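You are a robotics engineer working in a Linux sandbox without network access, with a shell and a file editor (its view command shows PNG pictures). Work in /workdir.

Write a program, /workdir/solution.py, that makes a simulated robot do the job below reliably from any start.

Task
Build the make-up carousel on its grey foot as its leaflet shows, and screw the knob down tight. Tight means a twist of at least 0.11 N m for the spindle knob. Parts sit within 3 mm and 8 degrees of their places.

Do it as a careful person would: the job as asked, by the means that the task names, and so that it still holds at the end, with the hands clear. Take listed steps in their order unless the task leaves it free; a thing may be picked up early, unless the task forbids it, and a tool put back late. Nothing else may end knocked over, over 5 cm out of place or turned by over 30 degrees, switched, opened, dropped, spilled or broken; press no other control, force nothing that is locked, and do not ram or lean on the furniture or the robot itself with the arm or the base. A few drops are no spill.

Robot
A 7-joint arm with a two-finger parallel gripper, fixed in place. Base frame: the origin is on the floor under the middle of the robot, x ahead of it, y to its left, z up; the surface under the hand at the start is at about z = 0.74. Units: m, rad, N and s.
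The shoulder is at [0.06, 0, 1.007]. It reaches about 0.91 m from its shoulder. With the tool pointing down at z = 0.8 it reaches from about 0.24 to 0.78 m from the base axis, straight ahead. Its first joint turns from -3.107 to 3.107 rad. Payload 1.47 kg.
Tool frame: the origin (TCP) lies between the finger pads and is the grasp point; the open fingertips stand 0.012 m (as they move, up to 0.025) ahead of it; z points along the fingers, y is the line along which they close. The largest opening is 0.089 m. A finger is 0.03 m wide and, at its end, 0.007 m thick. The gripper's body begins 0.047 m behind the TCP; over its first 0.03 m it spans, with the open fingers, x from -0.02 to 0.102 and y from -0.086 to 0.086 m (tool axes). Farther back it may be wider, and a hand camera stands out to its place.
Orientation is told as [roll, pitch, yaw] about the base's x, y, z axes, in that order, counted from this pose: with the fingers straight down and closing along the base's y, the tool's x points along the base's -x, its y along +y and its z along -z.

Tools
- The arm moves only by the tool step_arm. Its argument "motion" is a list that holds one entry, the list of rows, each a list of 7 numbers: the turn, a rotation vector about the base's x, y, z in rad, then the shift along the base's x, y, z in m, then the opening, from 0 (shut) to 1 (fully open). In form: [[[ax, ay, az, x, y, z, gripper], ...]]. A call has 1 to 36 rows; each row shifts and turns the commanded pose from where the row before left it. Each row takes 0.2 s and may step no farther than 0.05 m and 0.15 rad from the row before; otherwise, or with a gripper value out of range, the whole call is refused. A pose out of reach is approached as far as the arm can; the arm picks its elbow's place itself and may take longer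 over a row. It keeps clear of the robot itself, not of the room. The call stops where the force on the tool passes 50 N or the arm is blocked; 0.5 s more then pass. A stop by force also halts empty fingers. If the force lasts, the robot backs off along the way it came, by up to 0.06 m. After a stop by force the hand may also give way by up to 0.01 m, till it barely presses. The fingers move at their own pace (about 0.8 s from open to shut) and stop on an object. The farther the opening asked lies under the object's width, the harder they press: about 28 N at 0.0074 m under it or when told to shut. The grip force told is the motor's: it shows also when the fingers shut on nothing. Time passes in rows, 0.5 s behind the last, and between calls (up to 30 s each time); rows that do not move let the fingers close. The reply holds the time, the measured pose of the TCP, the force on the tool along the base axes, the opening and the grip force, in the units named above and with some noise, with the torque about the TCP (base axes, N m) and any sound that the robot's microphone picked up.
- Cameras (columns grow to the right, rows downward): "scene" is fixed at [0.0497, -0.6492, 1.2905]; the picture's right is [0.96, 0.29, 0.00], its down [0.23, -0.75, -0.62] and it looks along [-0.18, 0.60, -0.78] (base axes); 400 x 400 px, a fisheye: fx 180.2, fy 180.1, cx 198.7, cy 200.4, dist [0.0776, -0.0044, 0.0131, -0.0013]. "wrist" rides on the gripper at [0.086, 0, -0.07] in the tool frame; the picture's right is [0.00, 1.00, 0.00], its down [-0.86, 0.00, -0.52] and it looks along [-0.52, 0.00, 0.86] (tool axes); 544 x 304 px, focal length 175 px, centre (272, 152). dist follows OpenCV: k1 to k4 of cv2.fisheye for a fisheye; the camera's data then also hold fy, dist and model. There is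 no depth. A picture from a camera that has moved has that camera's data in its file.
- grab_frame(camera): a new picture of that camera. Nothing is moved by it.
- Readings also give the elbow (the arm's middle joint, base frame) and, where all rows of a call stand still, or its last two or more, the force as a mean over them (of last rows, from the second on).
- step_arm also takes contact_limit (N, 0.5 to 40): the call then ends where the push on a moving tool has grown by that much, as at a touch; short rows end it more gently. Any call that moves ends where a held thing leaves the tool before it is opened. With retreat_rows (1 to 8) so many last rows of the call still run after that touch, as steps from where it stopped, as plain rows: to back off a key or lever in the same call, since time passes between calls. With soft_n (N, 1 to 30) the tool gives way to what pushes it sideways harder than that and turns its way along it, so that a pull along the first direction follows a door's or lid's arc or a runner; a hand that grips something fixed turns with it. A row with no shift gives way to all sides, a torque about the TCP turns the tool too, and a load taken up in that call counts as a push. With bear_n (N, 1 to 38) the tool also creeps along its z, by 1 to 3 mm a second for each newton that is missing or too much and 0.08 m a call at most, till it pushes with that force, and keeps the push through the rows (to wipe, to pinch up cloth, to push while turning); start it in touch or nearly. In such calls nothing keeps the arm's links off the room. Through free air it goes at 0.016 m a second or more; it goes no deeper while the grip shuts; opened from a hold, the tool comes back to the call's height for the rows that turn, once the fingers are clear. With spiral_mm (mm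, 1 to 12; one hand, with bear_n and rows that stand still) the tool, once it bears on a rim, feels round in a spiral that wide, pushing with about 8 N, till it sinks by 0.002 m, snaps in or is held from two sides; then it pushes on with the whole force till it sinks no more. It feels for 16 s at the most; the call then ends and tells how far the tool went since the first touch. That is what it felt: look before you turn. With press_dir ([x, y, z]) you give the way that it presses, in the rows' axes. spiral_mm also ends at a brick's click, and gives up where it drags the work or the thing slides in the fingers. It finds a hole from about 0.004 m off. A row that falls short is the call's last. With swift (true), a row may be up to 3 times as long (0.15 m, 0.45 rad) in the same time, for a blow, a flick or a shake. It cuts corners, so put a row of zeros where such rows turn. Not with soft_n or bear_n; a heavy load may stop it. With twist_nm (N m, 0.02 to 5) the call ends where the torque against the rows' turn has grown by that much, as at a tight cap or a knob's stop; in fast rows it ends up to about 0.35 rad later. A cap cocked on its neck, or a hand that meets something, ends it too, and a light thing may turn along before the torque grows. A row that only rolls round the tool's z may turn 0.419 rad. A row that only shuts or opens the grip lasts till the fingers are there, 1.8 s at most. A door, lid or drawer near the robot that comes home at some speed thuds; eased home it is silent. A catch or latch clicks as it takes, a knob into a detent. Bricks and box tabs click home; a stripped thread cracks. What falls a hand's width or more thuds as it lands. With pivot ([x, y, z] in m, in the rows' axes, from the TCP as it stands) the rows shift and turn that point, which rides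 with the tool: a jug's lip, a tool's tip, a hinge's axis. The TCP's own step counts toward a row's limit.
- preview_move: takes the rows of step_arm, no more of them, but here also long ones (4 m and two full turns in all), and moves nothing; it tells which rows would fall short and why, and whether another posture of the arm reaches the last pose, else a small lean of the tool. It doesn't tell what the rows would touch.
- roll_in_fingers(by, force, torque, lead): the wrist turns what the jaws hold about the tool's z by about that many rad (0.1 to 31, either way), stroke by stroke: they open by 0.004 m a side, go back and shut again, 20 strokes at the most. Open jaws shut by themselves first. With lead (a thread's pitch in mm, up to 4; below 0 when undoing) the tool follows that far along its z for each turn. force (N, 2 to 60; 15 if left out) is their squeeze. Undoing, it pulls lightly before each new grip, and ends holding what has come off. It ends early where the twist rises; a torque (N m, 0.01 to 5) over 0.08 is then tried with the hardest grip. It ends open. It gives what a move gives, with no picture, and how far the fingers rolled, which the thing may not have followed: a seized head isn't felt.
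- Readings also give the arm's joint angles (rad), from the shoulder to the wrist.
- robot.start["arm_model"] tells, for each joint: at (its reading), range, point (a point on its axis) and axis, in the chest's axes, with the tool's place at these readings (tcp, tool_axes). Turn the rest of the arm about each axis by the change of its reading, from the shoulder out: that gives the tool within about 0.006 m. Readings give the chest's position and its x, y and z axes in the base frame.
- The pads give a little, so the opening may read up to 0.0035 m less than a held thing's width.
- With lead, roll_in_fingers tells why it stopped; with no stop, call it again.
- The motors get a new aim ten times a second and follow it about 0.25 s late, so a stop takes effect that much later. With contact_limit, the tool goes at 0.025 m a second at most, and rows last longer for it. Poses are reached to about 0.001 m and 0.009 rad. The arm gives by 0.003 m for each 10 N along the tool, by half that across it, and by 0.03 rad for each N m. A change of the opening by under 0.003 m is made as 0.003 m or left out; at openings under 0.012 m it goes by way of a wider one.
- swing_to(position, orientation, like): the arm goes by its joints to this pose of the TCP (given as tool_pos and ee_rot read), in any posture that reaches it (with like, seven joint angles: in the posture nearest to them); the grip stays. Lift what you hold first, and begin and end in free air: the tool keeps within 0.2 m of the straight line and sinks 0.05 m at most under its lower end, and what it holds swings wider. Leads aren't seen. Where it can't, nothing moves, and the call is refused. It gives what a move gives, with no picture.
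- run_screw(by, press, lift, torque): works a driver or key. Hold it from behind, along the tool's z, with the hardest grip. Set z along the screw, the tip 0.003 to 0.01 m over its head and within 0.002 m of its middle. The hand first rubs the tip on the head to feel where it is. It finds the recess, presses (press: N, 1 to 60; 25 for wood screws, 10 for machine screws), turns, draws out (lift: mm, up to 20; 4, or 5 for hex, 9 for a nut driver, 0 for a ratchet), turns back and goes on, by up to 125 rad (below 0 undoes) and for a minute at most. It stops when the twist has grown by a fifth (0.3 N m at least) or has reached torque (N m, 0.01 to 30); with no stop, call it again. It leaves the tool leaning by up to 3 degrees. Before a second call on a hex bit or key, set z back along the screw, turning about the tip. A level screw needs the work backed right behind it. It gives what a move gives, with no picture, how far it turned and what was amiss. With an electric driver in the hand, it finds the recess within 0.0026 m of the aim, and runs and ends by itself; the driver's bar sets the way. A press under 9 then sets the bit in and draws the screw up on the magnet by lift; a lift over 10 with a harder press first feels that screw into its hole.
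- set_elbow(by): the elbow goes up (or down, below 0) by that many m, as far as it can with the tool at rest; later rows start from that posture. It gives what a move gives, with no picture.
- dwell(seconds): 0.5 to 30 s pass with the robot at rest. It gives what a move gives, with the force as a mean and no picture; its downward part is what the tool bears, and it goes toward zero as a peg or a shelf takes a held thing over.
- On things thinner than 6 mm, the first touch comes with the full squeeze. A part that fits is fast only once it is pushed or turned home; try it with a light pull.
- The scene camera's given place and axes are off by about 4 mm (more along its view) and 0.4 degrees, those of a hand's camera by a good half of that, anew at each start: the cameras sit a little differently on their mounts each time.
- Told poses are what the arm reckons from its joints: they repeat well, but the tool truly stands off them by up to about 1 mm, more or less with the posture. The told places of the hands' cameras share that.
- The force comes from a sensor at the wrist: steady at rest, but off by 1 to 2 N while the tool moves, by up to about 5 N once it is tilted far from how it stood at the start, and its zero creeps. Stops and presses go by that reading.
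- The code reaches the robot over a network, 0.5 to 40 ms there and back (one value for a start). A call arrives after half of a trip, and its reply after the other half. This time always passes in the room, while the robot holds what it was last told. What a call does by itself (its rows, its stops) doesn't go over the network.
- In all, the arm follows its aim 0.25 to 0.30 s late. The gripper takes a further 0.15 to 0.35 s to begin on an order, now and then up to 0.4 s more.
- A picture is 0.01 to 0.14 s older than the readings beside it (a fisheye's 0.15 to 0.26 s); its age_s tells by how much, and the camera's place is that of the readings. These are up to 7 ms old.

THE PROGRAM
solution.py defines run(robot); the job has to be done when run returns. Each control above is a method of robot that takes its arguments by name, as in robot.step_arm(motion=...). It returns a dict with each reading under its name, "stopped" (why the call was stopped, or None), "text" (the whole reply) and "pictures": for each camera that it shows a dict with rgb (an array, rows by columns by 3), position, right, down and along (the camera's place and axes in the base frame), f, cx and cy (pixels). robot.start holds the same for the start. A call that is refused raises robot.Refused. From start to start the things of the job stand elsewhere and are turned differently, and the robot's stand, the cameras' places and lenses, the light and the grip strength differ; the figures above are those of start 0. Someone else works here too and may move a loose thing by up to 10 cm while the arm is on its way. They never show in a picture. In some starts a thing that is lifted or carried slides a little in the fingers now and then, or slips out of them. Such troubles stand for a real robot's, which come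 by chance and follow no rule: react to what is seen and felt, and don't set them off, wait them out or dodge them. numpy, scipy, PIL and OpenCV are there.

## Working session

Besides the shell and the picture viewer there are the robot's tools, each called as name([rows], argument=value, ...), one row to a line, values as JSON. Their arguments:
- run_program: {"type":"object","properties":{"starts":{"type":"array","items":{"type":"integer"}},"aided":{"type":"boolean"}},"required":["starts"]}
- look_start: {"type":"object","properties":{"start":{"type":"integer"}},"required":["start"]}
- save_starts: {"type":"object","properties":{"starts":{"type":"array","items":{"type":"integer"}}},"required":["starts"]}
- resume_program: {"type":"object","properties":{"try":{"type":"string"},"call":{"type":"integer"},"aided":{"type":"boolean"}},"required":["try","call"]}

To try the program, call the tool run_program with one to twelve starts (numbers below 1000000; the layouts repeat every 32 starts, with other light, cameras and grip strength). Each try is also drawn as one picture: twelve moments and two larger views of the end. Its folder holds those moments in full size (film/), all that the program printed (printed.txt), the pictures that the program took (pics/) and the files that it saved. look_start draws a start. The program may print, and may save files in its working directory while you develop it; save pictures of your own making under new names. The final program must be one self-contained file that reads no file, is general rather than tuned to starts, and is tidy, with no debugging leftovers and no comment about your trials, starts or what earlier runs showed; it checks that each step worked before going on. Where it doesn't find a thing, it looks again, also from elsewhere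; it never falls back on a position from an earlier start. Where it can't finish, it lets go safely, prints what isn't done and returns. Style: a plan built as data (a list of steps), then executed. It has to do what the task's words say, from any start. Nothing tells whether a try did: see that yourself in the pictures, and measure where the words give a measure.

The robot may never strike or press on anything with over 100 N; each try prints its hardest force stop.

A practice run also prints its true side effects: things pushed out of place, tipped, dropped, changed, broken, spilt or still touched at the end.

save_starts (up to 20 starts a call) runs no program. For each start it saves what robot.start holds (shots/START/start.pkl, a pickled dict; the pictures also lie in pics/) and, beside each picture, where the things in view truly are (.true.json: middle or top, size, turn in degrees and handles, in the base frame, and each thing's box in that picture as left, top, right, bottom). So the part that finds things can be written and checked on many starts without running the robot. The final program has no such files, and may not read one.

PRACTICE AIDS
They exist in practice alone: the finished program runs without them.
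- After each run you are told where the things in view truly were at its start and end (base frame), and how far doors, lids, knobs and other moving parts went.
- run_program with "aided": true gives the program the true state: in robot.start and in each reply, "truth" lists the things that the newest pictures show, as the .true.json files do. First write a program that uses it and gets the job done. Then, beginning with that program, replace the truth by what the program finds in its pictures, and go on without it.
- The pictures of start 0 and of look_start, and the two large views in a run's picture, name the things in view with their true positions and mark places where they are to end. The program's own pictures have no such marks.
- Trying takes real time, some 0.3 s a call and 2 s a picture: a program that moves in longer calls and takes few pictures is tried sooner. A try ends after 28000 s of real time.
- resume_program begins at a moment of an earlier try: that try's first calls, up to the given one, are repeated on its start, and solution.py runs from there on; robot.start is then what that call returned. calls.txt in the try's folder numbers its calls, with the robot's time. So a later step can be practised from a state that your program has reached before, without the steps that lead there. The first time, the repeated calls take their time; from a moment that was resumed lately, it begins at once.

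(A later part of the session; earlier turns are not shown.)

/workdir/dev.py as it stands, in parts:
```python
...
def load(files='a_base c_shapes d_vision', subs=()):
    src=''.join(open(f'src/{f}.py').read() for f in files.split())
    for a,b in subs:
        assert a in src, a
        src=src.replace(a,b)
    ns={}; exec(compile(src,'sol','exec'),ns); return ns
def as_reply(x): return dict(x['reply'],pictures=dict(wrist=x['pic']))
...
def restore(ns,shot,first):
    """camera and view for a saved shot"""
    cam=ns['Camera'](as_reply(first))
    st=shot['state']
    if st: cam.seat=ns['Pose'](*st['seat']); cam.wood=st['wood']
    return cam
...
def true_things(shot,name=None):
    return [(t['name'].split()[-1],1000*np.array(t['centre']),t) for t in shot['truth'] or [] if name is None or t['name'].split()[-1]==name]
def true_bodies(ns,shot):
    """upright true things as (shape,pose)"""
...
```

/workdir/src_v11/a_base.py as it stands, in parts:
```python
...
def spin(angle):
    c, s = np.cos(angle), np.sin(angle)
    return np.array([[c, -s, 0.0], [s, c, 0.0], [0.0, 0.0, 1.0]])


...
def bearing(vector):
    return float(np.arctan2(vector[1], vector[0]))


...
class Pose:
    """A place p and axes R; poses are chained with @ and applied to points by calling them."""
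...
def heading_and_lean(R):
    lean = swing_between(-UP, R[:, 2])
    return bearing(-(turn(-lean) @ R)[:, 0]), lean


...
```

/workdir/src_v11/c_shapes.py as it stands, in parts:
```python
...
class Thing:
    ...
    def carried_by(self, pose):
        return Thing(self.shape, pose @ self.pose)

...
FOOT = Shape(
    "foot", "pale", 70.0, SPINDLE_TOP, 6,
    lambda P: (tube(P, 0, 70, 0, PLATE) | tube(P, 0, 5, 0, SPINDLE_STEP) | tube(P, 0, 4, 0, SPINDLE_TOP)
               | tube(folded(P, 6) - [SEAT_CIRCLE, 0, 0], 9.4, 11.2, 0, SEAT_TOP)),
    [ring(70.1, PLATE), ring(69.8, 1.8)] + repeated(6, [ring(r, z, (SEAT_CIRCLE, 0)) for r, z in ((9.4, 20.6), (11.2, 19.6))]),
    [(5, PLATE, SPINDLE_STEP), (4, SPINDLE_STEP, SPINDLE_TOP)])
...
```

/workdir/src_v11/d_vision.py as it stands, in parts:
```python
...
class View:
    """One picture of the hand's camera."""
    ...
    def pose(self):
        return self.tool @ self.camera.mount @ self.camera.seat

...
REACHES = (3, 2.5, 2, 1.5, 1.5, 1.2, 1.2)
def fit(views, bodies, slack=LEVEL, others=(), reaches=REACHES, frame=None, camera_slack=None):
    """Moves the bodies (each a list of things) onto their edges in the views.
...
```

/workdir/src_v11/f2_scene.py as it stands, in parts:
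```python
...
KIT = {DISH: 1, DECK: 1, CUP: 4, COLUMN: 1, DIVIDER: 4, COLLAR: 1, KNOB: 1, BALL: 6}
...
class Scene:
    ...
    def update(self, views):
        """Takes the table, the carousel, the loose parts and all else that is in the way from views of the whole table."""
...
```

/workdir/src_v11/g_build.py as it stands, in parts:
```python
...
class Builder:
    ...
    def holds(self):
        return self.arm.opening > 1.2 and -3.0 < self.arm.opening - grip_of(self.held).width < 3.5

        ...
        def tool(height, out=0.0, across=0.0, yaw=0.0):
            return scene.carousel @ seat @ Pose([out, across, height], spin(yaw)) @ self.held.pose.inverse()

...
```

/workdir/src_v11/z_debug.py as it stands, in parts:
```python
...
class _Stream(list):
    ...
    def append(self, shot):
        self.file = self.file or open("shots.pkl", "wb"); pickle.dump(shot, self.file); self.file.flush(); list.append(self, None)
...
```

```bash
cd /workdir && cat src/g_build.py
```

```text
# ---------------------------------------------------------------- the builder

SURVEY_HEIGHT = 1070.0
THREAD_PITCH = 1.25
CARRY_STRIDE = 22.0
UPRIGHT_REACH = 672.0  # how far from the shoulder a part can be carried with the fingers straight down
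DETOURS = ((None, 1), (0, 1), (100, 1), (0, 0.5), (100, 0.5), (0, 0), (100, 0), (200, 0))  # how far drawn in, and the share of the lean kept
ATTEMPTS = 12
AWKWARD = 9.0  # a grasp that costs more is taken only for want of a better one


def same_shape_turns(shape):
    return HEADINGS[::24 // shape.order] if shape.order else HEADINGS


class Builder:
    def __init__(self, robot):
        self.robot, self.arm, self.scene = robot, Arm(robot), Scene()
        self.held = None  # in the tool's axes
        self.surveys = 0
        self.camera = Camera(self.picture())

    def note(self, *what):
        pass

    # -------- looking

    def picture(self):
        return {**self.arm.reply, "pictures": self.robot.grab_frame(camera="wrist")["pictures"]}

    def look(self):
        return View(self.picture(), self.camera)

    def in_hand(self):
        return [self.held.carried_by(self.arm.pose)] if self.held else []

    def overview(self, radius, side):
        arm = self.arm
        if arm.aim.p[2] < SURVEY_HEIGHT - 20:
            arm.follow(line(arm.aim, arm.aim.at_height(SURVEY_HEIGHT)))
        for farther in (0, 50, 100):
            lean = np.interp(radius + farther, (380, 580), (0.15, 0.4))
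            if arm.swing(polar(radius + farther, side, SURVEY_HEIGHT, hand_axes(side + np.pi, -lean))):
                break
        arm.rest()
        picture = self.picture()
        self.camera.learn_wood(picture["pictures"]["wrist"]["rgb"])
        return picture

    def find_foot(self, step):
        """Looks to one side after the other till the foot shows."""
        first, pictures, grid = azimuth(self.arm.pose.p), [], Grid(SHOULDER, 900, 4.0)
        for radius in (380, 520):
            for side in first + np.radians([0, 30, 60, -30, -60, 90, 120, -90]):
                pictures.append(self.overview(radius, np.clip(side, -2.6, 2.6)))
                score, _ = likeness(grid, [View(picture, self.camera) for picture in pictures], FOOT, np.ones((grid.count,) * 2, np.float32))
                if score.max() > LIKELY[FOOT]:
                    self.scene.carousel = standing(grid.best(score))
                    return
        raise Trouble("the foot is not to be seen")

    def survey(self):
        """Looks over the table, each time from other places, for the parts and for what is in the way."""
        self.arm.jaws = FULL_OPENING
        middle, wider = azimuth(self.scene.carousel.p) + np.radians((0, 11, -11)[self.surveys % 3]), 1 + 0.15 * (self.surveys % 4 > 1)
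        places = [(380, side) for side in (50, 20, -10, -40, -70)] + [(580, side) for side in (-60, -42, -24, -6, 12, 30)]
        pictures = [self.overview(radius, middle + wider * np.radians(side)) for radius, side in places]
        views = [View(picture, self.camera) for picture in pictures]
        if not self.surveys:
            fit(views, [], reaches=(7, 6, 5, 4, 3, 2, 1.5), camera_slack=(3, 3, 3, 1e-6, 1e-6, 1e-6))
        self.surveys += 1
        self.scene.update(views)
        self.note("surveyed", views)
        return views

    def take_stock(self, step):
        """Finds all parts, then learns from the foot, the dish and the deck how the camera sits on its mount and how high the tool stands."""
        scene, views = self.scene, self.survey()
        if scene.moved(views) or any(map(scene.missing, KIT)):
            views = self.survey()
        close = []
        for angle in (np.pi, np.pi / 3, 5 * np.pi / 3):
            self.travel(Pose(scene.carousel.p + 190 * UP, hand_axes(azimuth(scene.carousel.p) + angle)))
            close.append(self.look())
            self.check_scene(close[-1])
        if scene.fit_carousel(close, 10, np.arange(12) * np.pi / 36) < CONFIRMED:
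            raise Trouble("the foot does not show clearly")
        bodies = [scene.placed()] + [[Thing(thing.shape, scene.fitted(thing, views, 6)[0])] for thing in scene.loose if thing.shape in (DISH, DECK)]
        moves, support = fit(views + close, bodies, (3, 3, 3, 1e-5, 1e-5, 0.05), reaches=(3, 3, 2.5, 2.5, *REACHES[2:]),
                             camera_slack=(2.5, 2.5, 2.5, 0.005, 0.005, 0.005))
        scene.carousel = (moves[0] @ scene.carousel).at_height(TABLE)
        self.arm.correct_height(np.clip(TABLE - 0.3 - np.median([move(things[0].pose.p)[2] for move, things in zip(moves, bodies)]), -3, 3))
        self.note("lift", self.arm.lift)
        self.note("carousel", scene.carousel, support[0])

    def look_round(self, point, distance, first=np.pi / 3):
        """Views of the point from three sides, each from about that far or as near as there is room."""
        room, side, views = self.scene.room(), azimuth(point), []
        self.arm.jaws = FULL_OPENING
        for angle in sorted(first + np.arange(3) * 2 * np.pi / 3, reverse=bool(self.arm.twist > np.pi)):
            axes = [turn(lean * toward(side - np.pi / 2)) @ hand_axes(side + angle) for lean in (0, 0.2, -0.2, 0.4, -0.4, 0.6, 0.8)]
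            poses = [Pose(point - (distance + back) * R[:, 2], R) for back in (0, 40, 80, 120) for R in axes]
            for pose in islice((pose for pose in poses if room.is_roomy(pose)), 2):
                try:
                    self.travel(pose)
                except Trouble:
                    continue
                views.append(self.look())
                break
        if len(views) < 2:
            raise Trouble("the camera cannot get there")
        return views

    def seek(self, shape, views, near, reach):
        """Has a close look wherever the views show something like a missing part."""
        best = (None, FAIR)
        for spot in islice(self.scene.stray_spots(shape, views, near, reach), 3):
            with suppress(Trouble):
                found = self.scene.find_stray(shape, self.look_round(spot, 70 + shape.radius, 0.7), spot)
                self.note("stray", *found, spot)
                best = max(best, found, key=lambda option: option[1])
            if best[1] > CLEAR:
                break
        if best[0]:
            self.scene.adopt(best[0])

    def seek_lost(self):
        """Looks for a part where it went astray; one that fell over the carousel may have gone into a seat by itself."""
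        scene, lost = self.scene, self.scene.lost
        if lost and scene.missing(lost.shape):
            steps = [step for step in PLAN if step.shape is lost.shape and step.action is Builder.put_in]
            over_carousel = apart(lost.middle, scene.carousel.p) < 100
            place = scene.carousel(steps[0].seat.p[2] * UP) if over_carousel else np.r_[lost.middle[:2], TABLE + 20]
            with suppress(Trouble):
                views = self.look_round(place, 170)
                if over_carousel:
                    scene.find_carousel(views)
                    scene.claim_seats(steps, views)
                if scene.missing(lost.shape):
                    self.seek(lost.shape, views, place, 170)

    def give_up_on(self, thing, why):
        self.scene.loose.remove(thing)
        self.scene.lost = thing
        raise Trouble(f"the {thing.shape.name} {why}")

    def check_scene(self, view):
        for thing in self.scene.moved([view]):
            self.scene.missed.append(thing)
            raise Trouble(f"the {thing.shape.name} is not where it was")

    def sight(self, thing, views):
        """Measures anew where a loose thing is: roughly in the first view, closely in the second."""
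        scene, first = self.scene, len(views) == 1
        if hidden(thing, views[-1], scene.neighbours(thing)):
            return
        yaws = (0, -0.1, 0.1) if thing.shape.order and first else (0,)
        if thing.shape is DIVIDER:  # it takes both views to tell where it stands along its length
            pose, support = scene.fitted(thing, views, 6 if first else 11, yaws)
            if not first and pose.tilt < 0.02:
                found, found_support = locate_upright(views, thing.middle, 30, scene.neighbours(thing))
                pose, support = max((pose, support), (found.pose, found_support), key=lambda option: option[1])
        else:
            pose, support = scene.fitted(thing, views[-1:], 10 if first else 4, yaws)
        self.note("sight", Thing(thing.shape, pose), support)
        doubts = sum(other.shape is thing.shape and apart(other.middle, thing.middle) < 15 for other in scene.mistakes)
        least = CONFIRMED + 0.13 * 0.6 ** doubts * (not first and thing.shape not in (BALL, DIVIDER))  # a toppled part fits a little
        if support < least or scene.gone(Thing(thing.shape, pose), views[-1]):
            scene.mistakes.append(thing)
            self.give_up_on(thing, "is not where it was")
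        before, thing.pose = thing.pose, pose
        if pose.R[:, 0] @ before.R[:, 0] < 0:
            raise Trouble(f"the {thing.shape.name} stands the other way round")
        self.check_scene(views[-1])

    def measure_carousel(self, view):
        scene, before = self.scene, self.scene.carousel
        support = scene.fit_carousel([view], 3, 0.06 * np.arange(-2, 3), self.in_hand())
        self.note("carousel", scene.carousel, support)
        if support < CONFIRMED or scene.gone(scene.placed()[0], view):
            scene.carousel = before
            raise Trouble("the carousel is not where it was")

    # -------- moving

    def carried_points(self):
        hand = hand_points(self.arm.jaws)
        return np.vstack([hand, self.held.pose(self.held.shape.cloud[::3])]) if self.held else hand

    def travel(self, goal):
        """Up, over and down to the goal; a part is carried gently and no higher than the way asks for."""
        arm, room, points = self.arm, self.scene.room(), self.carried_points()
        for margin, (pull, share) in product((18, 8), DETOURS):
            corners = [arm.aim, goal]
            if pull is not None:  # a way round, nearer to the shoulder and with less of a lean
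                radius = max(260.0, min(apart(pose.p, SHOULDER) for pose in corners) - pull)
                corners[1:1] = [polar(radius, azimuth(pose.p), pose.p[2], turn((share - 1) * heading_and_lean(pose.R)[1]) @ pose.R) for pose in corners]
            way = [arm.aim] + arc(arm.aim, corners[1], arm.twist)
            for here, there in zip(corners[1:], corners[2:]):
                way += arc(here, there, twist(here))
            way = room.lifted(way, points, margin, 0.0 if self.held else CARRY_HEIGHT)
            if is_passable(way):
                arm.go(line(arm.aim, way[0]), slack=12.0)
                arm.straighten()
                stride = CARRY_STRIDE if self.held else ROW_SHIFT
                arm.go([pose for here, there in zip([arm.aim, *way[1:]], way[1:]) for pose in line(here, there, stride)], slack=12.0)
                arm.straighten()
                return arm.go_straight(goal)
        raise Trouble("there is no clear way")

    # -------- taking a part

    def best_grasp(self, things, seats=None, styles=STYLES, more=()):
        """The cheapest (cost, thing, tool pose) that takes one of the things and, where seats tells them for a hold, also puts it there."""
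        best, whole_room = (np.inf, None, None), self.scene.room()
        for thing in things:
            room, far = self.scene.room(thing, more), 0.1 * apart(thing.middle, self.scene.carousel.p) * (thing.shape is DIVIDER and len(things) > 1)
            for pitch, slide in styles:
                unusual, known, options = far + 4 * abs(pitch) * (thing.pose.tilt < 0.3) + 0.5 * (pitch != 0) + 0.3 * abs(slide), {}, []
                if unusual >= best[0]:
                    continue
                for tool in grasps(thing, pitch, slide):
                    held = thing.carried_by(tool.inverse())
                    options.append((unusual + room.grasp_cost(tool, grip_of(held)), tool, held))
                for cost, tool, held in sorted(options, key=lambda option: option[0]):
                    if cost >= best[0]:
                        break
                    if seats:
                        key = tuple(np.round(np.r_[held.pose.p, held.pose.R[:, 2], held.pose.R[0] * thing.shape.order], 1))
                        if key not in known:
                            known[key] = whole_room.seat_costs(held, seats(held)).min() + 2 * (np.pi - held.pose.tilt) * (thing.pose.tilt >= 0.3)
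                        cost += known[key]
                    if cost < best[0]:
                        best = (cost, thing, tool)
        return best

    def take(self, thing, tool):
        """Looks at the thing from high and from low, then grips it with the tool at about that pose and lifts it."""
        arm, scene, shape = self.arm, self.scene, thing.shape
        if tool is None:
            scene.mistakes.append(thing)
            self.give_up_on(thing, "is out of the hand's reach")
        hold, grip = thing.pose.inverse() @ tool, grip_of(thing.carried_by(tool.inverse()))
        arm.jaws = grip.width + grip.play
        scene.bad_poses.append(tool)
        aside = 60 * tool.R[:, 1] * np.sign(tool.R[:, 1] @ (scene.carousel.p - tool.p)) * (grip is GRIPS[DIVIDER])
        self.travel(self.clear_above(tool.raised(LOOK_HEIGHT).shifted(aside)))
        views = [self.look()]
        self.sight(thing, views)
        up = uphill(tool.R[:, 1])
        back = up * (thing.heights[1] + 14 - tool(hand_points(grip.width))[:, 2].min()) / up[2]
        above = (thing.pose @ hold).shifted(back)
        arm.go(line(arm.aim, above.at_height(arm.aim.p[2])) + line(above.at_height(arm.aim.p[2]), above))
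        views.append(self.look())
        self.sight(thing, views)
        tool = thing.pose @ hold
        arm.go_straight(tool.shifted(back))
        touched = not arm.feel(tool, 5.0, 3.0)
        if touched: self.note("touched", arm.pose.p[2] - tool.p[2], arm.force, arm.reply["stopped"])
        if arm.pose.p[2] > tool.p[2] + min(grip.depth - 1.2, 5.0):
            self.give_up_on(thing, "is in the way of the fingers")
        if touched:
            arm.go_straight(arm.pose.raised(0.7))
        arm.set_jaws(grip.width - grip.squeeze)
        scene.loose.remove(thing)
        self.held = thing.carried_by(arm.pose.inverse())
        self.held.pose.p[1] -= 0 if grip.rim else self.held.pose(grip.level * UP)[1]
        self.check_opening()
        if shape is not BALL:
            self.measure_hold(self.look(), scene.neighbours(thing))
        arm.go_straight(arm.aim.raised(20), 7.0)
        self.check_opening()
        scene.bad_poses.pop()

    def clear_above(self, pose):
        """The pose, or a higher one within reach where that gives the hand more room."""
        room, points = self.scene.room(), self.carried_points()
        higher = [pose.raised(by) for by in range(20, 101, 20) if Posture(pose.raised(by)).allowed(0)]
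        return max([pose] + higher, key=lambda option: min(room.gap(option(points)), len(MARGINS) - 1))
< truncated lines 282-418 >
...there is none, it is first stood elsewhere."""
        scene = self.scene
        for thing in list(scene.loose):
            askew, raised = thing.pose.tilt > 0.02, thing.pose.p[2] > TABLE + RACK_FLOOR + 2
            if (askew or raised) and apart(thing.middle, scene.carousel.p) < 115 + thing.shape.radius:
                self.set_aside(thing)
        things = [thing for thing in scene.loose if thing.shape is step.shape]
        if not things:
            raise Trouble(f"no {step.shape.name} is to be seen")
        styles, seats = STRAIGHT[:1] if step.shape is KNOB else STYLES, self.seats(step)
        upright = [thing for thing in things if thing.pose.tilt <= 0.02]
        _, thing, tool = self.best_grasp(upright, lambda held: seats, styles)
        if tool is None:
            thing = self.set_aside(self.best_grasp(upright)[1] or self.best_grasp(things)[1] or things[0])
            tool = self.best_grasp([thing], lambda held: seats, styles)[2]
        self.take(thing, tool)

    def bring_round(self, step):
        """Gives the carousel a quarter turn, by the part that has the step's seat, where that seat is too far away."""
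        arm, scene = self.arm, self.scene
        seat, axis = scene.carousel(step.seat.p), scene.carousel.p
        if step.shape not in (DIVIDER, CUP) or apart(seat, SHOULDER) < max(UPRIGHT_REACH, apart(axis, SHOULDER) + 15):
            return
        handle = next(thing for thing in scene.placed() if thing.shape is (COLUMN if step.shape is DIVIDER else DECK))
        room, grip, angle = scene.room(handle), GRIPS[handle.shape], np.copysign(np.pi / 2, np.cross(axis - SHOULDER, seat - axis)[2])
        tools = [tool.raised(4) for tool in grasps(handle, 0.0)]
        tools = [tool for tool in tools if all(Posture(self.about_spindle(share * angle, tool).raised(30)).allowed(0) for share in np.linspace(0, 1, 7))]
        if tools:
            tool = min(tools, key=lambda tool: room.grasp_cost(tool, grip))
            arm.jaws = grip.width + grip.play
            self.travel(tool.raised(30))
            if not arm.feel(tool, 5.0, 3.0):
                raise Trouble(f"something is in the way of the fingers at the {handle.shape.name}")
            arm.set_jaws(grip.width - grip.squeeze)
            arm.go([self.about_spindle(share * angle, arm.aim) for share in np.linspace(0, 1, 25)])
            scene.carousel = self.about_spindle(angle, scene.carousel)
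            self.open_and_rise(grip)
            self.note("turned round", angle)

    def insert(self, step):
        """Carries the held part over its seat and lowers it in; gives the seat in the carousel's axes and whether it went all the way."""
        arm, scene, shape = self.arm, self.scene, step.shape
        costs = scene.room().seat_costs(self.held, self.seats(step))
        self.note("seat cost", costs.min())
        if costs.min() == np.inf:
            raise Trouble(f"the {shape.name} cannot be put in as it is held")
        seat = step.seat @ Pose(R=spin(same_shape_turns(shape)[costs.argmin()]))

        def tool(height, out=0.0, across=0.0, yaw=0.0):
            return scene.carousel @ seat @ Pose([out, across, height], spin(yaw)) @ self.held.pose.inverse()

        high, hover = CARRY_HEIGHT + 15 - seat.p[2], max(step.entry, step.drop) + (26 if shape is DIVIDER else 18)
        scene.bad_poses.append(tool(step.drop))
        self.travel(tool(high).shifted(tool(high).R[:, 1] * np.sign(self.held.pose.p[1]) * 1.3 * GRIPS[shape].rim))
        view = self.look()
        self.check_hold(view)
        self.measure_carousel(view)
        arm.go_straight(tool(high))
        for out, across, yaw in step.tries:
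            def way(height):
                return tool(height, out + step.out * (height > 25), across, yaw)

            arm.go_straight(way(hover), 30.0)
            self.check_hold(self.look())
            arm.go_straight(way(hover))
            left = self.lower(way, step)
            self.note("lowered", left)
            if left < step.drop + step.doubt:
                scene.bad_poses.pop()
                return seat, left < step.drop + 2.5
            if shape is DIVIDER and left > step.entry + 7:  # it shows only its edge, so the early touch tells that it has slid
                self.held = self.held.carried_by(arm.pose.inverse() @ arm.pose.raised(step.entry - left))
            arm.follow(line(arm.aim, way(hover), 8.0))
            self.check_opening()
            if step.meets_rim(left):  # that may have tipped it in the fingers
                self.set_down()
                break
        raise Trouble(f"the {shape.name} does not go in")

    def lower(self, way, step):
        """Lowers the part, giving way sideways where it rubs; tells how far it then is above its seat."""
        arm, rested, given = self.arm, self.arm.force, np.zeros(3)
        levels = [level for level in (step.entry - 7, step.entry - 22, 26, 24) if step.drop + 10 < level < step.entry]
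        for level in sorted(levels, reverse=True) + [step.drop - 1.0 * (step.drop == 0)]:
            for catch in range(step.shoves):
                reached = arm.feel(way(level).shifted(given), step.push * (1 + 0.35 * catch), 2.0 if level < 12 or level > step.entry - 23 else 4.0)
                arm.rest()
                left, push = arm.pose.p[2] - way(0).p[2], arm.force - rested
                self.note("  level", level, reached, left, push, arm.reply["torque"])
                self.check_opening()
                if np.hypot(*push[:2]) > 1.0:
                    given += np.clip(0.18 * push, -1, 1) * [1, 1, 0]
                if reached or left < step.drop + 0.8:
                    break
                if left > step.entry - 2.5 or step.meets_rim(left) or catch == step.shoves - 1 or (catch == 2 and left < step.drop + step.doubt):
                    return left
        return left

    def put_in(self, step):
        scene, home = self.scene, False
        if step.shape is COLUMN and not scene.has(COLUMN):  # grooves that point askew to the arm can all be reached
            scene.turn_carousel_to(azimuth(scene.carousel.p) + np.pi / 4)
        if not scene.in_seat(step):
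            if self.held and (self.held.shape is not step.shape or scene.room().seat_costs(self.held, self.seats(step)).min() == np.inf):
                self.set_down()
            if not self.held:
                self.bring_round(step)
                self.fetch(step)
            seat, home = self.insert(step)
            if step.shape is KNOB:
                self.start_thread()
            self.let_go()
            scene.built.append(Thing(step.shape, seat))
        self.inspect(step, home)

    def inspect(self, step, home):
        """Checks that the part sits in its seat, from all sides where there is doubt; if not, it counts as lost."""
        scene, part = self.scene, self.scene.in_seat(step)
        placed = part.carried_by(scene.carousel)
        above = placed.pose.at_height(TABLE + 180).p if step.shape is BALL and apart(placed.middle, SHOULDER) < UPRIGHT_REACH else scene.carousel(200 * UP)
        self.arm.jaws = 70.0
        self.travel(Pose(above, hand_axes(heading_and_lean(self.arm.aim.R)[0])))
        view = self.look()
        self.measure_carousel(view)
        if home and scene.seated(part, [view]):
            return
        if not scene.seated(part, self.look_round(placed.middle, 130, 0.7)):
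            scene.built.remove(part)
            scene.lost = placed
            raise Trouble(f"the {step.shape.name} is not in its seat")

    # -------- the knob

    def about_spindle(self, angle, pose):
        axis = Pose(self.scene.carousel.p)
        return axis @ Pose(R=spin(angle)) @ axis.inverse() @ pose

    def down_the_thread(self, angle):
        return self.about_spindle(-angle, self.arm.aim).raised(-angle * THREAD_PITCH / (2 * np.pi))

    def start_thread(self):
        self.arm.follow([self.down_the_thread(0.1 * k) for k in range(1, 9)], twist_nm=0.08)

    def screw_down(self, step):
        """Runs the knob down its thread, then tightens it while bearing on it, so that the foot does not turn along."""
        arm, knob, grip = self.arm, self.scene.in_seat(step), GRIPS[KNOB]
        arm.jaws = grip.width + 12
        hold = next(grasps(knob.carried_by(self.scene.carousel), 0.0)).p
        tool = Pose(hold, hand_axes(azimuth(hold) + np.pi))
        self.travel(tool.raised(25))
        arm.go_straight(tool.raised(25))
        if not arm.feel(tool, 5.0):
            raise Trouble("something is in the way of the fingers at the knob")
        for _ in range(6):
            arm.read(self.robot.roll_in_fingers(by=12.0, force=15.0, torque=0.06, lead=THREAD_PITCH))
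            arm.aim, arm.jaws = arm.pose, arm.opening
            self.note("rolled", arm.reply["stopped"], arm.reply["fingers rolled"], arm.pose.p, arm.twist)
            knob.pose = knob.pose.at_height(max(step.seat.p[2], knob.pose.p[2] - arm.reply["fingers rolled"] * THREAD_PITCH / (2 * np.pi)))
            if arm.reply["stopped"]:
                break
        arm.go_straight(Pose(arm.aim.p, tool.R))
        slack = arm.reply["torque"][2]
        arm.set_jaws(grip.width - grip.squeeze)
        self.note("gripped knob", arm.opening, arm.force, arm.reply["torque"])
        twists = [0.0]
        for _ in range(16):
            arm.follow([self.down_the_thread(0.01 * min(k, 5)) for k in range(1, 9)], bear_n=14.0)
            arm.aim = arm.pose
            twists.append(arm.reply["torque"][2] - slack)
            self.note("turned", arm.reply["stopped"], arm.twist, arm.force, arm.reply["torque"], arm.pose.p)
            if twists[-1] > 0.24 or min(twists[-2:]) > 0.155:
                break
        else:
            raise Trouble("the knob does not get tight")
        print(f"the knob is tight at {twists[-1]:.2f} N m")
        self.open_and_rise(grip)
        knob.pose = step.seat
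        self.inspect(step, True)

    # -------- when a step fails

    def recover(self, failures):
        """Gets clear of the work and looks at everything anew."""
        arm, scene = self.arm, self.scene
        arm.aim = arm.pose
        if self.held and not self.holds():
            self.note("LOST", self.held, arm.pose, self.look())
            scene.lost, self.held = self.held.carried_by(arm.pose), None
        if not self.held:
            arm.set_jaws(min(FULL_OPENING, max(arm.jaws, arm.opening + 10)))
        arm.follow(line(arm.aim, arm.aim.raised(40), 8.0))
        if self.held and failures % 2 == 0:
            self.set_down()
        if self.held:
            views = []
            for angle in (np.pi, 1.4 * np.pi):
                self.travel(Pose(scene.carousel.p + 290 * UP, hand_axes(azimuth(scene.carousel.p) + angle)))
                views.append(self.look())
            scene.find_carousel(views)
        elif scene.ground is not None:
            self.seek_lost()
            views = self.survey()
            self.seek_lost()
            for shape in filter(scene.missing, KIT):
                self.seek(shape, views, scene.carousel.p, 700)

    def carry_out(self, step):
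        self.note("STEP", step.title)
        for failures in range(ATTEMPTS):
            try:
                if failures:
                    self.recover(failures)
                step.action(self, step)
                return True
            except (Trouble, self.robot.Refused) as trouble:
                self.note("TROUBLE", trouble)
                reason = trouble
        print(f"gave up, as {reason}")
        return False

    def retire(self):
        """Puts down what the hand still holds and takes the hand well away from the work."""
        arm = self.arm
        arm.aim = arm.pose
        with suppress(Trouble, self.robot.Refused):
            if self.held and self.holds():
                self.set_down()
        with suppress(Trouble, self.robot.Refused):
            if self.held and self.holds():
                arm.feel(arm.aim.at_height(TABLE), 3.0, 4.0)
                self.let_go()
        with suppress(self.robot.Refused):
            arm.follow(line(arm.aim, arm.aim.at_height(max(arm.aim.p[2], SURVEY_HEIGHT))))


class Step(NamedTuple):
    title: str
    action: Callable
    shape: Shape = None
    seat: Pose = None  # the part's place in the carousel's axes
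    entry: float = 0.0  # how far above its seat the part first meets something
    push: float = 6.0  # the force at which lowering stops, N
    shoves: int = 6  # how often it is pushed on, a little harder each time
    doubt: float = 2.5  # a part that stands firm no higher than this above its seat is let go and looked at
    drop: float = 0.0  # how far above its seat it is let go
    out: float = 0.0  # how far outward it is held while it enters
    tries: tuple = ((0, 0, 0), (0, 0, 0), (1.6, 0, 0), (-1.6, 0, 0), (0, 1.6, 0), (0, -1.6, 0))  # shifts and turns to try, in this order

    def meets_rim(self, level):
        """Whether the part is a divider that may stand on the dish's rim at this height above its seat."""
        return self.shape is DIVIDER and self.doubt <= level < 23


SIDEWAYS = tuple((0, across, 0) for across in (0, 0.8, -0.8, 0, 1.6, -1.6, 2.4, -2.4))
ROUND_ABOUT = tuple((*(min(k, 1 + k / 6) * 0.6 * toward(2.4 * k)[:2]), 0.08 * (k % 3 - 1) * (k > 0)) for k in range(12))
PLAN = [
    Step("find the foot", Builder.find_foot),
    Step("find the parts", Builder.take_stock),
    Step("make room round the foot", Builder.make_room),
    *[Step(f"ball {k + 1} into its seat", Builder.put_in, BALL, seat, push=4, doubt=6, drop=11.5) for k, seat in enumerate(round_the_axis(SEAT_CIRCLE, 12, range(0, 360, 60)))],
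    Step("dish over the spindle", Builder.put_in, DISH, Pose(28 * UP), entry=116, push=8, doubt=12),
    Step("column over the spindle", Builder.put_in, COLUMN, Pose(32 * UP), entry=112, push=7, doubt=16),
    *[Step(f"divider {k + 1} into its groove", Builder.put_in, DIVIDER, seat, entry=85.4, push=5, doubt=16, out=1.3, tries=SIDEWAYS)
      for k, seat in enumerate(round_the_axis(45.7, 32, (0, 270, 90, 180)))],
    Step("deck onto the column", Builder.put_in, DECK, Pose(117 * UP), entry=27, push=5),
    Step("collar over the spindle", Builder.put_in, COLLAR, Pose(123 * UP), entry=21, push=4, shoves=2, doubt=5, tries=ROUND_ABOUT),
    Step("knob onto the spindle", Builder.put_in, KNOB, Pose(141.3 * UP), entry=3, push=5, doubt=2),
    Step("screw the knob down tight", Builder.screw_down, KNOB, Pose(134 * UP)),
    *[Step(f"cup {k + 1} into its hole", Builder.put_in, CUP, seat, entry=20, push=2.5, shoves=2, doubt=2, drop=7, tries=ROUND_ABOUT)
      for k, seat in enumerate(round_the_axis(HOLE_CIRCLE, 101.5, range(45, 360, 90)))],
]


def run(robot):
    builder, steps = Builder(robot), list(PLAN)
    while steps and builder.carry_out(steps[0]):
        steps.pop(0)
    builder.retire()
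    for step in steps:
        print("not done:", step.title)
```

```bash
cd /workdir && sed -n 280,420p src/g_build.py
```

```text
        higher = [pose.raised(by) for by in range(20, 101, 20) if Posture(pose.raised(by)).allowed(0)]
        return max([pose] + higher, key=lambda option: min(room.gap(option(points)), len(MARGINS) - 1))

    def measure_hold(self, view, others):
        """Finds where the closing fingers have pushed the part, which still stands where it stood."""
        gripped = self.held.carried_by(view.tool)
        slack = (0.3, 0.5, 1e-3, 1e-5, 1e-5, 0.01) if gripped.shape is DIVIDER else (2, 2, 1e-3, 1e-5, 1e-5, 0.05)
        if gripped.shape is not DIVIDER:
            gripped = gripped.carried_by(search([view], [gripped], 3, others=others))
        (move,), (support,) = fit([view], [[gripped]], slack, others, REACHES[2:], Pose(gripped.pose.p, spin(heading_and_lean(view.tool.R)[0])))
        self.held = gripped.carried_by(view.tool.inverse() @ move)
        self.note("gripped", self.held, support)

    def holds(self):
        return self.arm.opening > 1.2 and -3.0 < self.arm.opening - grip_of(self.held).width < 3.5

    def check_opening(self):
        if not self.holds():
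            raise Trouble(f"the {self.held.shape.name} is not in the fingers")

    def check_hold(self, view):
        """Follows the part where it has slid down in the fingers."""
        self.check_opening()
        if self.held.shape not in (BALL, DIVIDER):
            held, lifts = self.held.carried_by(view.tool), np.arange(-18, 4.1, 0.5)
            merits = height_merits(view, held, self.scene.placed(), lifts)
            lift = lifts[merits.argmax()]
            if abs(lift) > 2 and merits.max() > 1.1 * merits[np.abs(lifts) < 1.6].max():
                self.held = held.carried_by(view.tool.inverse() @ Pose(lift * UP))
            self.note("hold", self.held, lift, merits.max(), merits[np.abs(lifts) < 1.6].max())

    def let_go(self):
        grip, self.held = grip_of(self.held), None
        self.open_and_rise(grip)

    def open_and_rise(self, grip):
        self.arm.set_jaws(grip.width + 9)
        self.arm.go_straight(self.arm.aim.raised(30), 10.0)

    # -------- making room

    def set_down(self):
        """Stands the held part on a free spot of the table; where the hand cannot lean so far, it is laid on its side."""
        arm, scene, held = self.arm, self.scene, self.held
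        room, places = scene.room(), list(scene.free_places(held.shape, arm.pose.p))
        for upright in (True, False):
            seats = resting_poses(places, upright, held)
            costs = room.seat_costs(held, seats) + np.linspace(0, 1.5, len(seats))
            if costs.min() < np.inf:
                break
        else:
            raise Trouble(f"there is no room to set the {held.shape.name} down")
        if not upright:
            costs += [room.righting_cost(Thing(held.shape, seat)) if cost < np.inf else 0.0 for seat, cost in zip(seats, costs)]
        seat = seats[costs.argmin()]
        thing, tool = Thing(held.shape, seat.at_height(TABLE) if upright else seat), seat @ held.pose.inverse()
        self.travel(tool.raised(35))
        self.check_opening()
        arm.feel(tool.raised(-6), 3.0)
        self.let_go()
        scene.loose.append(thing)
        self.note("set down", thing)
        if thing.pose.tilt > 0:
            self.give_up_on(thing, "is only half turned over")
        return thing

    def way_aside(self, thing):
        """The cost and the tool pose of a grasp that lets the part be stood on the open table, or at least be laid there."""
        places = list(self.scene.free_places(thing.shape, thing.pose.p))[::3]
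        styles = STYLES + LEANING * (thing.shape is DIVIDER and thing.pose.tilt > 0.3)
        cost, _, tool = self.best_grasp([thing], partial(resting_poses, places, True), styles)
        if cost > AWKWARD and thing.pose.tilt > 0.3:
            other_cost, _, other_tool = self.best_grasp([thing], partial(resting_poses, places, False), styles)
            if other_cost + 3 < cost:
                return other_cost, other_tool
        return cost, tool

    def set_aside(self, thing):
        """Takes a part, which may lie in any way, to the open table; where it is hemmed in, a neighbour goes first."""
        cost, tool = self.way_aside(thing)
        if cost > AWKWARD + 5:
            for other in sorted(self.scene.loose, key=lambda other: apart(other.middle, thing.middle)):
                if other is not thing and other.shape not in PLATES and apart(other.middle, thing.middle) < 55 + thing.shape.radius:
                    other_cost, other_tool = self.way_aside(other)
                    if other_cost < cost - 3:
                        self.take(other, other_tool)
                        self.set_down()
                        self.give_up_on(thing, "may have shifted")
            if tool is None:
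                self.draw_out(thing)
        self.take(thing, tool)
        return self.set_down()

    def draw_out(self, thing):
        """Brings a part that cannot be gripped toward the open table: the shut fingertips push its propped-up end, or else drag it."""
        arm, room, shift, points = self.arm, self.scene.room(thing), self.scene.way_out(thing), thing.points
        rear, spots, options = points[(points @ shift).argmin()], [], []
        if rear[2] > TABLE + RACK_TOP + 3:
            spots.append((0, np.r_[(rear - 0.6 * shift)[:2], max(rear[2] - 7, TABLE + RACK_TOP + 2)], 1.9 * shift, False))
        for share in (0, 0.35, 0.6, 1.0, 1.2):
            spot = thing.middle + share * min(thing.shape.radius, 36) * unit(shift)
            spot[2] = points[np.linalg.norm((points - spot)[:, :2], axis=1) < 17, 2].max(initial=TABLE)
            spots.append((12 + 5 * share, spot, shift, True))
        for extra, spot, way, drags in spots:
            for tool in fingertips_on(spot):
                cost = max(room.cost(tool.shifted(share * way), hand_points(0.0), TABLE + 200) for share in (0, 0.5, 1))
                options.append((extra + cost + 4 * (np.pi - tool.tilt), tool, way, drags))
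        cost, tool, way, drags = min(options, key=lambda option: option[0])
        self.note("draw", cost, way, drags)
        if cost < np.inf:
            arm.jaws = 0.0
            self.scene.bad_poses.append(tool)
            self.travel(tool.raised(25))
            arm.feel(tool.raised(-10 * drags), 3.0)
            if drags:
                arm.follow(line(arm.aim, arm.aim.shifted(way), 2.0), bear_n=4.0)
            else:
                arm.feel(arm.aim.shifted(way), 6.0, 4.0)
            arm.aim = arm.pose
            arm.go_straight(arm.aim.raised(30), 10.0)

    def make_room(self, step):
        """Moves the parts away that the finished carousel would hem in."""
        scene = self.scene
        finished = [Thing(later.shape, scene.carousel @ later.seat) for later in PLAN if later.shape in (DISH, DECK)]
        if self.held:
            self.set_down()
        for thing in list(scene.loose):
            if thing.shape in (COLUMN, COLLAR, KNOB, CUP) and apart(thing.pose.p, scene.carousel.p) < 190:
                if self.best_grasp([thing], more=finished)[0] > 3.4 and self.best_grasp([thing])[0] < np.inf:
                    self.set_aside(thing)

    # -------- putting a part in

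    def seats(self, step):
        return [self.scene.carousel @ step.seat @ Pose(step.drop * UP, spin(yaw)) for yaw in same_shape_turns(step.shape)]

    def fetch(self, step):
        """Takes a part in a way that also suits its seat; where there is none, it is first stood elsewhere."""
        scene = self.scene
        for thing in list(scene.loose):
```

```bash
cd /workdir && cat t81.py | head -60; cat src/f1_grasp.py | head -70
```

```text
import dev,sys,glob,numpy as np,pickle
ns=dev.load(dev.ALL); globals().update({k:v for k,v in ns.items() if not k.startswith('__')})
N={s.name:s for s in [*KIT,FOOT]}; R=[]
for f in sorted(glob.glob('runs/059_*/shots.pkl')+glob.glob('runs/04[678]_*/shots.pkl')):
    run=f[5:-10]; S=dev.shots(run)['shots']
    for k,x in enumerate(S[:-1]):
        if x['tag'][:1]==['look'] and x['tag'][1]=='take' and x['state']['held'] and S[k+1]['state']['held']:
            name=x['state']['held'][0]; v=dev.view_at(ns,S,k)
            a=Thing(N[name],v.tool@Pose(*x['state']['held'][1])); b=Thing(N[name],v.tool@Pose(*S[k+1]['state']['held'][1]))
            T=[c for _,c,t in dev.true_things(x,name) if np.linalg.norm(c-a.middle)<12]
            if T and a.pose.tilt<0.02:
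                H=spin(heading_and_lean(v.tool.R)[0])
                R.append(dict(run=run,k=k,name=name,before=(a.middle-T[0])@H,after=(b.middle-T[0])@H,pitch=np.pi-v.tool.tilt,x=x,first=S[0],true=T[0]))
pickle.dump(R,open('data/holds.pkl','wb'))
np.set_printoptions(suppress=True,precision=1,linewidth=200)
for name in N:
    r=[q for q in R if q['name']==name]
    if r:
        B,A=[np.array([q[w][:2] for q in r]) for w in ('before','after')]
        print(name,len(r),'before mean',B.mean(0),'sd',B.std(0),'>1.8:',(np.linalg.norm(B,axis=1)>1.8).sum(),'| after mean',A.mean(0),'sd',A.std(0),'>1.8:',(np.linalg.norm(A,axis=1)>1.8).sum())
for q in R:
    if max(np.linalg.norm(q[w][:2]) for w in ('before','after'))>2.0 and q['name']!='divider': print(q['run'],q['k'],q['name'],q['before'],q['after'],round(np.degrees(q['pitch'])))


# ---------------------------------------------------------------- choosing poses for the hand

class Grip(NamedTuple):
    width: float  # of what lies between the pads
    play: float  # how much wider the jaws stand on the way in
    squeeze: float  # how much narrower they are told to shut
    level: float  # the height of the gripped spot on the part
    depth: float  # how far the fingertips reach below that spot
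    rim: float = 0.0  # the radius of the wall, for parts that are taken by their wall


GRIPS = {
    BALL: Grip(16, 14, 9, 8, 6), DISH: Grip(3, 15, 3, 16, 9, 83.5), COLUMN: Grip(39, 18, 9, 73, 15),
    DIVIDER: Grip(4, 14, 4, 48, 12), DECK: Grip(3, 14, 3, 12, 5, 67.9), COLLAR: Grip(27.5, 16, 9, 6, 4.2),
    KNOB: Grip(29.6, 16, 9, 18, 8), CUP: Grip(38, 16, 9, 36, 11)}
LENGTHWISE, CROSSWISE = Grip(71.5, 13, 9, 28, 8), Grip(59.7, 14, 9, 30, 8)  # for a divider that lies flat
HEADINGS = np.arange(24) * np.pi / 12
STRAIGHT = [(0.0, slide) for slide in (0, -9, 9)]  # ways to take a part: the pitch and the slide
STYLES = STRAIGHT + [(pitch, 0) for pitch in np.radians([-12, 12, -24, 24, -36, 36, -46, 46, -56])] + [(0.63, 7), (0.8, 3), (-0.8, -6)]
LEANING = [(pitch, slide) for pitch in (-0.42, -0.21, 0.21, 0.42) for slide in (-11, -5, 5, 11)]  # more ways, for a divider that leans
MARGINS, CRAMPED = (-6, -2, 2, 4, 8, 12, 18), (np.inf, 24.0, 15.0, 8.0, 3.0, 1.0, 0.3, 0.0)
CARRY_HEIGHT, LOOK_HEIGHT, CLEARANCE, MOST_ROLL, MOST_LEAN = 175.0, 130.0, 28.0, 0.6, 1.05
MOST_AZIMUTH = 1.75  # farther back, the arm comes near the mast of its stand


def grip_of(held):
    """The grip for a part that is given in the tool's axes."""
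    return (LENGTHWISE, GRIPS[DIVIDER], CROSSWISE)[np.abs(held.pose.R[1]).argmax()] if held.shape is DIVIDER else GRIPS[held.shape]


def uphill(across):
    """The steepest direction in the plane of pads that close along across."""
    return unit(UP - across[2] * across + 1e-9)


def pinches(thing):
    """The ways to pinch a thing: the grip, the spot between the pads and the line along which they close."""
    grip, pose = GRIPS[thing.shape], thing.pose
    if thing.shape is DIVIDER:
        for side in (1, -1):
            yield grip, thing.middle + (grip.level - DIVIDER.height / 2) * uphill(pose.R[:, 1]), side * pose.R[:, 1]
            if abs(pose.R[2, 1]) > 0.4:
                yield LENGTHWISE, pose(LENGTHWISE.level * UP), side * pose.R[:, 0]
                yield CROSSWISE, pose([-8, 0, CROSSWISE.level]), side * pose.R[:, 2]
    elif pose.tilt < 1 or not grip.rim:
        level_line = bearing(pose.R[2]) + np.pi / 2 if pose.tilt > 0.01 else 0.0
        for across in np.array([pose.R @ toward(level_line + heading) for heading in HEADINGS]):
            for side in (-1, 1) if grip.rim else (0,):
                yield grip, pose(grip.level * UP) + side * grip.rim * across, across


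def grasps(thing, pitch, slide=0.0):
    """The tool poses that take the thing with the fingers swung by pitch and slid sideways along their pads."""
    sine, lowest = abs(np.sin(pitch)), max(TABLE, thing.heights[0])
    for grip, spot, across in pinches(thing):
        if abs(across[2]) < MOST_ROLL:
            depth = min(grip.depth, spot[2] - lowest - 0.7)
            inset = min(15.0, max(depth, 0.0) / max(2 * sine, 1e-6))
            pad = [np.sign(pitch) * (15 - inset), 0, fingertip(grip.width) - (depth - inset * sine) / np.cos(pitch)]
            R = np.c_[np.cross(uphill(across), across), across, -uphill(across)] @ turn([0, -pitch, 0])
            yield Pose(spot - R @ pad + slide * (2.2 if grip is GRIPS[DIVIDER] else 1) * R[:, 0], R)


def resting_poses(places, upright, held):
    """The poses in which a held part can be put down at the places, standing or else lying."""
    rest, shape = Pose(), held.shape
    if not upright:
        axis = held.pose.R[:, 0 if grip_of(held) is CROSSWISE else 2]
```

```bash
cd /workdir && cat dev.py | head -70; grep -n "def fit" -A48 src/d_vision.py | head -120
```

```text
import pickle, glob, json, numpy as np, cv2
def surveys():
    out={}
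    for f in sorted(glob.glob('runs/007_start[237]/survey.pkl')+glob.glob('runs/008_*/survey.pkl')):
        out[int(f.split('start')[1].split('/')[0])]=pickle.load(open(f,'rb'))
    return out
def truth(s,S):
    T={}
    L=[t for x in S for t in x['truth']]
    for c in ['wrist','scene']: L+=json.load(open(f'shots/{s}/pics/000_{c}.true.json'))['things']
    for t in L: T[(t['name'].split()[-1],tuple(t['centre']))]=t
    by={}
    for (n,c),t in T.items(): by.setdefault(n,[]).append(np.r_[np.array(c)*1000,np.radians(t['yaw'])])
    return by
def sheet(ims,cols,name,scale=1):
    ims=list(ims)
    while len(ims)%cols: ims.append(ims[0]*0)
    im=np.vstack([np.hstack(ims[i:i+cols]) for i in range(0,len(ims),cols)])
    if scale!=1: im=cv2.resize(im,None,fx=scale,fy=scale,interpolation=cv2.INTER_AREA if scale<1 else cv2.INTER_CUBIC)
    cv2.imwrite(name,im)
def load(files='a_base c_shapes d_vision', subs=()):
    src=''.join(open(f'src/{f}.py').read() for f in files.split())
    for a,b in subs:
        assert a in src, a
        src=src.replace(a,b)
    ns={}; exec(compile(src,'sol','exec'),ns); return ns
def as_reply(x): return dict(x['reply'],pictures=dict(wrist=x['pic']))
def views_of(ns,S):
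    cam=ns['Camera'](as_reply(S[0]))
    for x in S[:8]: cam.learn_wood(x['pic']['rgb'])
    return cam,[ns['View'](as_reply(x),cam) for x in S]
def overlay(ns,view,bodies,size=440,label='',others=(),pad=14):
    T=ns['traces']([view],[ns['Thing'](s,p) for s,p in bodies],others); U=[view.project(t.points)[0] for t in T]
    col=np.concatenate([t.sides.sum(0) for t in T]) if T else [0,0]
    u=np.vstack(U) if U else np.array([[200,100.],[340,240]])
    lo=u.min(0);hi=u.max(0);c=(lo+hi)/2;k=(size-20)/((hi-lo).max()+pad)
    M=np.array([[k,0,size/2-k*c[0]],[0,k,size/2-k*c[1]]]); im=cv2.warpAffine(view.rgb[...,::-1],M,(size,size),flags=cv2.INTER_CUBIC)
    for x,q in zip((u-c)*k+size/2,col): cv2.circle(im,tuple(np.round(x*8).astype(int)),9,[(0,0,0),(0,0,255),(255,0,0)][q],-1,cv2.LINE_AA,3)
    cv2.putText(im,label,(5,15),0,.5,(0,0,255)); return im

def shots(run):
    f=open(glob.glob(f'runs/{run}/shots.pkl')[0],'rb'); D=dict(shots=[],maps=[])
    while True:
        try: x=pickle.load(f)
        except Exception: return D
        if isinstance(x,dict) and 'shots' in x: return x
        D['shots' if isinstance(x,dict) else 'maps'].append(x)
def restore(ns,shot,first):
    """camera and view for a saved shot"""
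    cam=ns['Camera'](as_reply(first))
    st=shot['state']
    if st: cam.seat=ns['Pose'](*st['seat']); cam.wood=st['wood']
    return cam
def view_at(ns,S,k,cam=None):
    return ns['View'](as_reply(S[k]),cam or restore(ns,S[k],S[0]))
def true_things(shot,name=None):
    return [(t['name'].split()[-1],1000*np.array(t['centre']),t) for t in shot['truth'] or [] if name is None or t['name'].split()[-1]==name]
def true_bodies(ns,shot):
    """upright true things as (shape,pose)"""
    out=[]; SH={ns[n].name:ns[n] for n in 'FOOT BALL DISH COLUMN DIVIDER DECK COLLAR KNOB CUP'.split()}
    for n,c,t in true_things(shot):
        if n in SH and (t['tilt']<3 or n=='ball'):
            s=SH[n]; z=c[2]-s.height/2
            if abs(z-740)<1.2: z=740
            out.append((s,ns['standing'](c,np.radians(t['yaw'])*(s.order>0),z)))
    return out
def splat(ns,v,bodies):
    depth=np.full(v.rgb.shape[:2],1e4,np.float32); lab=np.full(depth.shape,-1)
    for i,(s,p) in enumerate(bodies):
        u,d=v.project(p(s.cloud)); u=np.round(u).astype(int); ok=(u[:,0]>=0)&(u[:,0]<544)&(u[:,1]>=0)&(u[:,1]<304)&(d>20)
278:def fit(views, bodies, slack=LEVEL, others=(), reaches=REACHES, frame=None, camera_slack=None):
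279-    """Moves the bodies (each a list of things) onto their edges in the views.
280-
281-    slack is the expected error of each pose: a shift and a turn in the axes of frame, about its origin.
282-    With camera_slack the camera moves on its mount too, and the wide open fingers count as well.
283-    Gives each body's move and the share of its edges that the pictures confirm.
284-    """
285-    camera, moves = views[0].camera, [Pose() for _ in bodies]
286-    stiffness = 1 / np.r_[np.tile(slack, len(bodies)), camera_slack or (1e-6,) * 6] ** 2
287-    frames = [frame or Pose(things[0].pose.p) for things in bodies]
288-    fingers = [Trace(view, Thing(FINGERS, view.tool @ Pose(-20 * UP)), ()) for view in views if camera_slack]
289-    moved = np.zeros(len(stiffness))
290-    for number, reach in enumerate(reaches):
291-        if number in (0, len(reaches) // 2):
292-            found = [(k, move.inverse(), trace) for k, move in enumerate(moves)
293-                     for trace in traces(views, [thing.carried_by(move) for thing in bodies[k]], others)]
294-        matrix, vector, support = np.diag(stiffness), -stiffness * moved, np.zeros((len(bodies), 2))
295-        for k, back, trace in found + [(None, None, trace) for trace in fingers]:
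296-            (points, error, weight, slope), eye = trace.match(Pose() if k is None else moves[k] @ back, reach), trace.view.pose
297-            rows = np.zeros((len(error), len(moved)))
298-            rows[:, -6:] = -np.c_[slope @ eye.R, np.cross(points - eye.p, slope) @ eye.R]
299-            if k is not None:
300-                rows[:, 6 * k:6 * k + 6] = np.c_[slope @ frames[k].R, np.cross(points - frames[k].p, slope) @ frames[k].R]
301-                support[k] += (weight * (np.abs(error) < 0.8)).sum(), len(error)
302-            weight = weight / (1 + (3 * error / reach) ** 2) ** 2 / (0.2 if k is None else 0.6) ** 2
303-            matrix += rows.T @ (rows * weight[:, None])
304-            vector += rows.T @ (weight * error)
305-        change = np.linalg.solve(matrix, vector)
306-        moved += change
307-        nudges = [Pose(part[:3], turn(part[3:])) for part in change.reshape(-1, 6)]
308-        moves = [about @ nudge @ about.inverse() @ move for about, nudge, move in zip(frames, nudges, moves)]
309-        if camera_slack:
310-            camera.seat = camera.seat @ nudges[-1]
311-    return moves, support[:, 0] / np.maximum(support[:, 1], 12)
```

```bash
cd /workdir && cat > t82.py <<'E'
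import dev,sys,glob,numpy as np,pickle
ns=dev.load(dev.ALL); globals().update({k:v for k,v in ns.items() if not k.startswith('__')})
N={s.name:s for s in [*KIT,FOOT]}; R=pickle.load(open('data/holds.pkl','rb'))
np.set_printoptions(suppress=True,precision=2,linewidth=200)
V={'none':None,'tight':(0.3,0.5,1e-3,1e-5,1e-5,0.01),'tight-yaw':(0.3,0.3,1e-3,1e-5,1e-5,0.03),'vt':(0.1,0.1,1e-3,1e-5,1e-5,0.02)}
out={}
for q in R:
    if q['name'] in ('dish','deck'): continue
    x=q['x']; v=View(dev.as_reply(x),dev.restore(ns,x,q['first']))
    a=Thing(N[q['name']],v.tool@Pose(*x['state']['held'][1])); H=spin(heading_and_lean(v.tool.R)[0])
    T=[t for _,c,t in dev.true_things(x,q['name']) if np.linalg.norm(c-a.middle)<12][0]
    others=[Thing(s,p) for s,p in dev.true_bodies(ns,x) if np.linalg.norm(p.p-a.pose.p)>14 and np.linalg.norm(p.p-a.pose.p)<150]
    for n,sl in V.items():
        b=a
        if sl:
            (m,),_=fit([v],[[a]],sl,others,REACHES[2:],Pose(a.pose.p,H)); b=a.carried_by(m)
        o=max(a.shape.order,1); dy=(np.degrees(bearing(b.pose.R[:,0]))-T['yaw']+180/o)%(360/o)-180/o if a.shape.order else 0
        out.setdefault((q['name'],n),[]).append(np.r_[((b.middle-q['true'])@H)[:2],dy])
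for k in sorted(out):
    A=np.array(out[k]); print(k,len(A),'mean',A.mean(0),'sd',A.std(0),'max',np.abs(A).max(0))
E
python t82.py
```

```text
('collar', 'none') 46 mean [-0.3   0.02  0.  ] sd [0.47 0.49 0.  ] max [1.24 1.91 0.  ]
('collar', 'tight') 46 mean [-0.31  0.03  0.  ] sd [0.47 0.49 0.  ] max [1.18 1.99 0.  ]
('collar', 'tight-yaw') 46 mean [-0.3   0.02  0.  ] sd [0.47 0.49 0.  ] max [1.18 1.93 0.  ]
('collar', 'vt') 46 mean [-0.3   0.02  0.  ] sd [0.46 0.49 0.  ] max [1.21 1.91 0.  ]
('column', 'none') 47 mean [-0.35  0.04 -0.07] sd [0.49 0.42 0.43] max [1.65 1.16 1.78]
('column', 'tight') 47 mean [-0.42  0.03 -0.06] sd [0.56 0.41 0.43] max [1.54 1.08 1.9 ]
('column', 'tight-yaw') 47 mean [-0.42  0.03 -0.06] sd [0.56 0.42 0.42] max [1.55 1.14 1.74]
('column', 'vt') 47 mean [-0.38  0.03 -0.05] sd [0.5  0.42 0.34] max [1.62 1.14 1.2 ]
('cup', 'none') 184 mean [-0.18  0.02  0.  ] sd [0.53 0.48 0.  ] max [1.63 1.71 0.  ]
('cup', 'tight') 184 mean [-0.2   0.02  0.  ] sd [0.53 0.49 0.  ] max [1.53 1.77 0.  ]
('cup', 'tight-yaw') 184 mean [-0.2   0.02  0.  ] sd [0.53 0.49 0.  ] max [1.53 1.74 0.  ]
('cup', 'vt') 184 mean [-0.18  0.02  0.  ] sd [0.53 0.48 0.  ] max [1.6 1.7 0. ]
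('divider', 'none') 193 mean [-0.21  0.03  0.03] sd [0.93 0.46 0.31] max [10.12  1.51  0.77]
('divider', 'tight') 193 mean [-0.24  0.06  0.  ] sd [0.93 0.46 0.31] max [10.12  1.59  0.69]
('divider', 'tight-yaw') 193 mean [-0.24  0.04 -0.03] sd [0.93 0.46 0.32] max [10.12  1.58  0.77]
('divider', 'vt') 193 mean [-0.22  0.04 -0.04] sd [0.93 0.46 0.31] max [10.12  1.52  0.71]
('knob', 'none') 45 mean [-0.11 -0.06  0.  ] sd [0.5  0.43 0.  ] max [1.39 1.23 0.  ]
('knob', 'tight') 45 mean [-0.18 -0.07  0.  ] sd [0.49 0.42 0.  ] max [1.44 1.26 0.  ]
('knob', 'tight-yaw') 45 mean [-0.18 -0.06  0.  ] sd [0.49 0.42 0.  ] max [1.45 1.26 0.  ]
('knob', 'vt') 45 mean [-0.12 -0.06  0.  ] sd [0.49 0.43 0.  ] max [1.41 1.24 0.  ]
```

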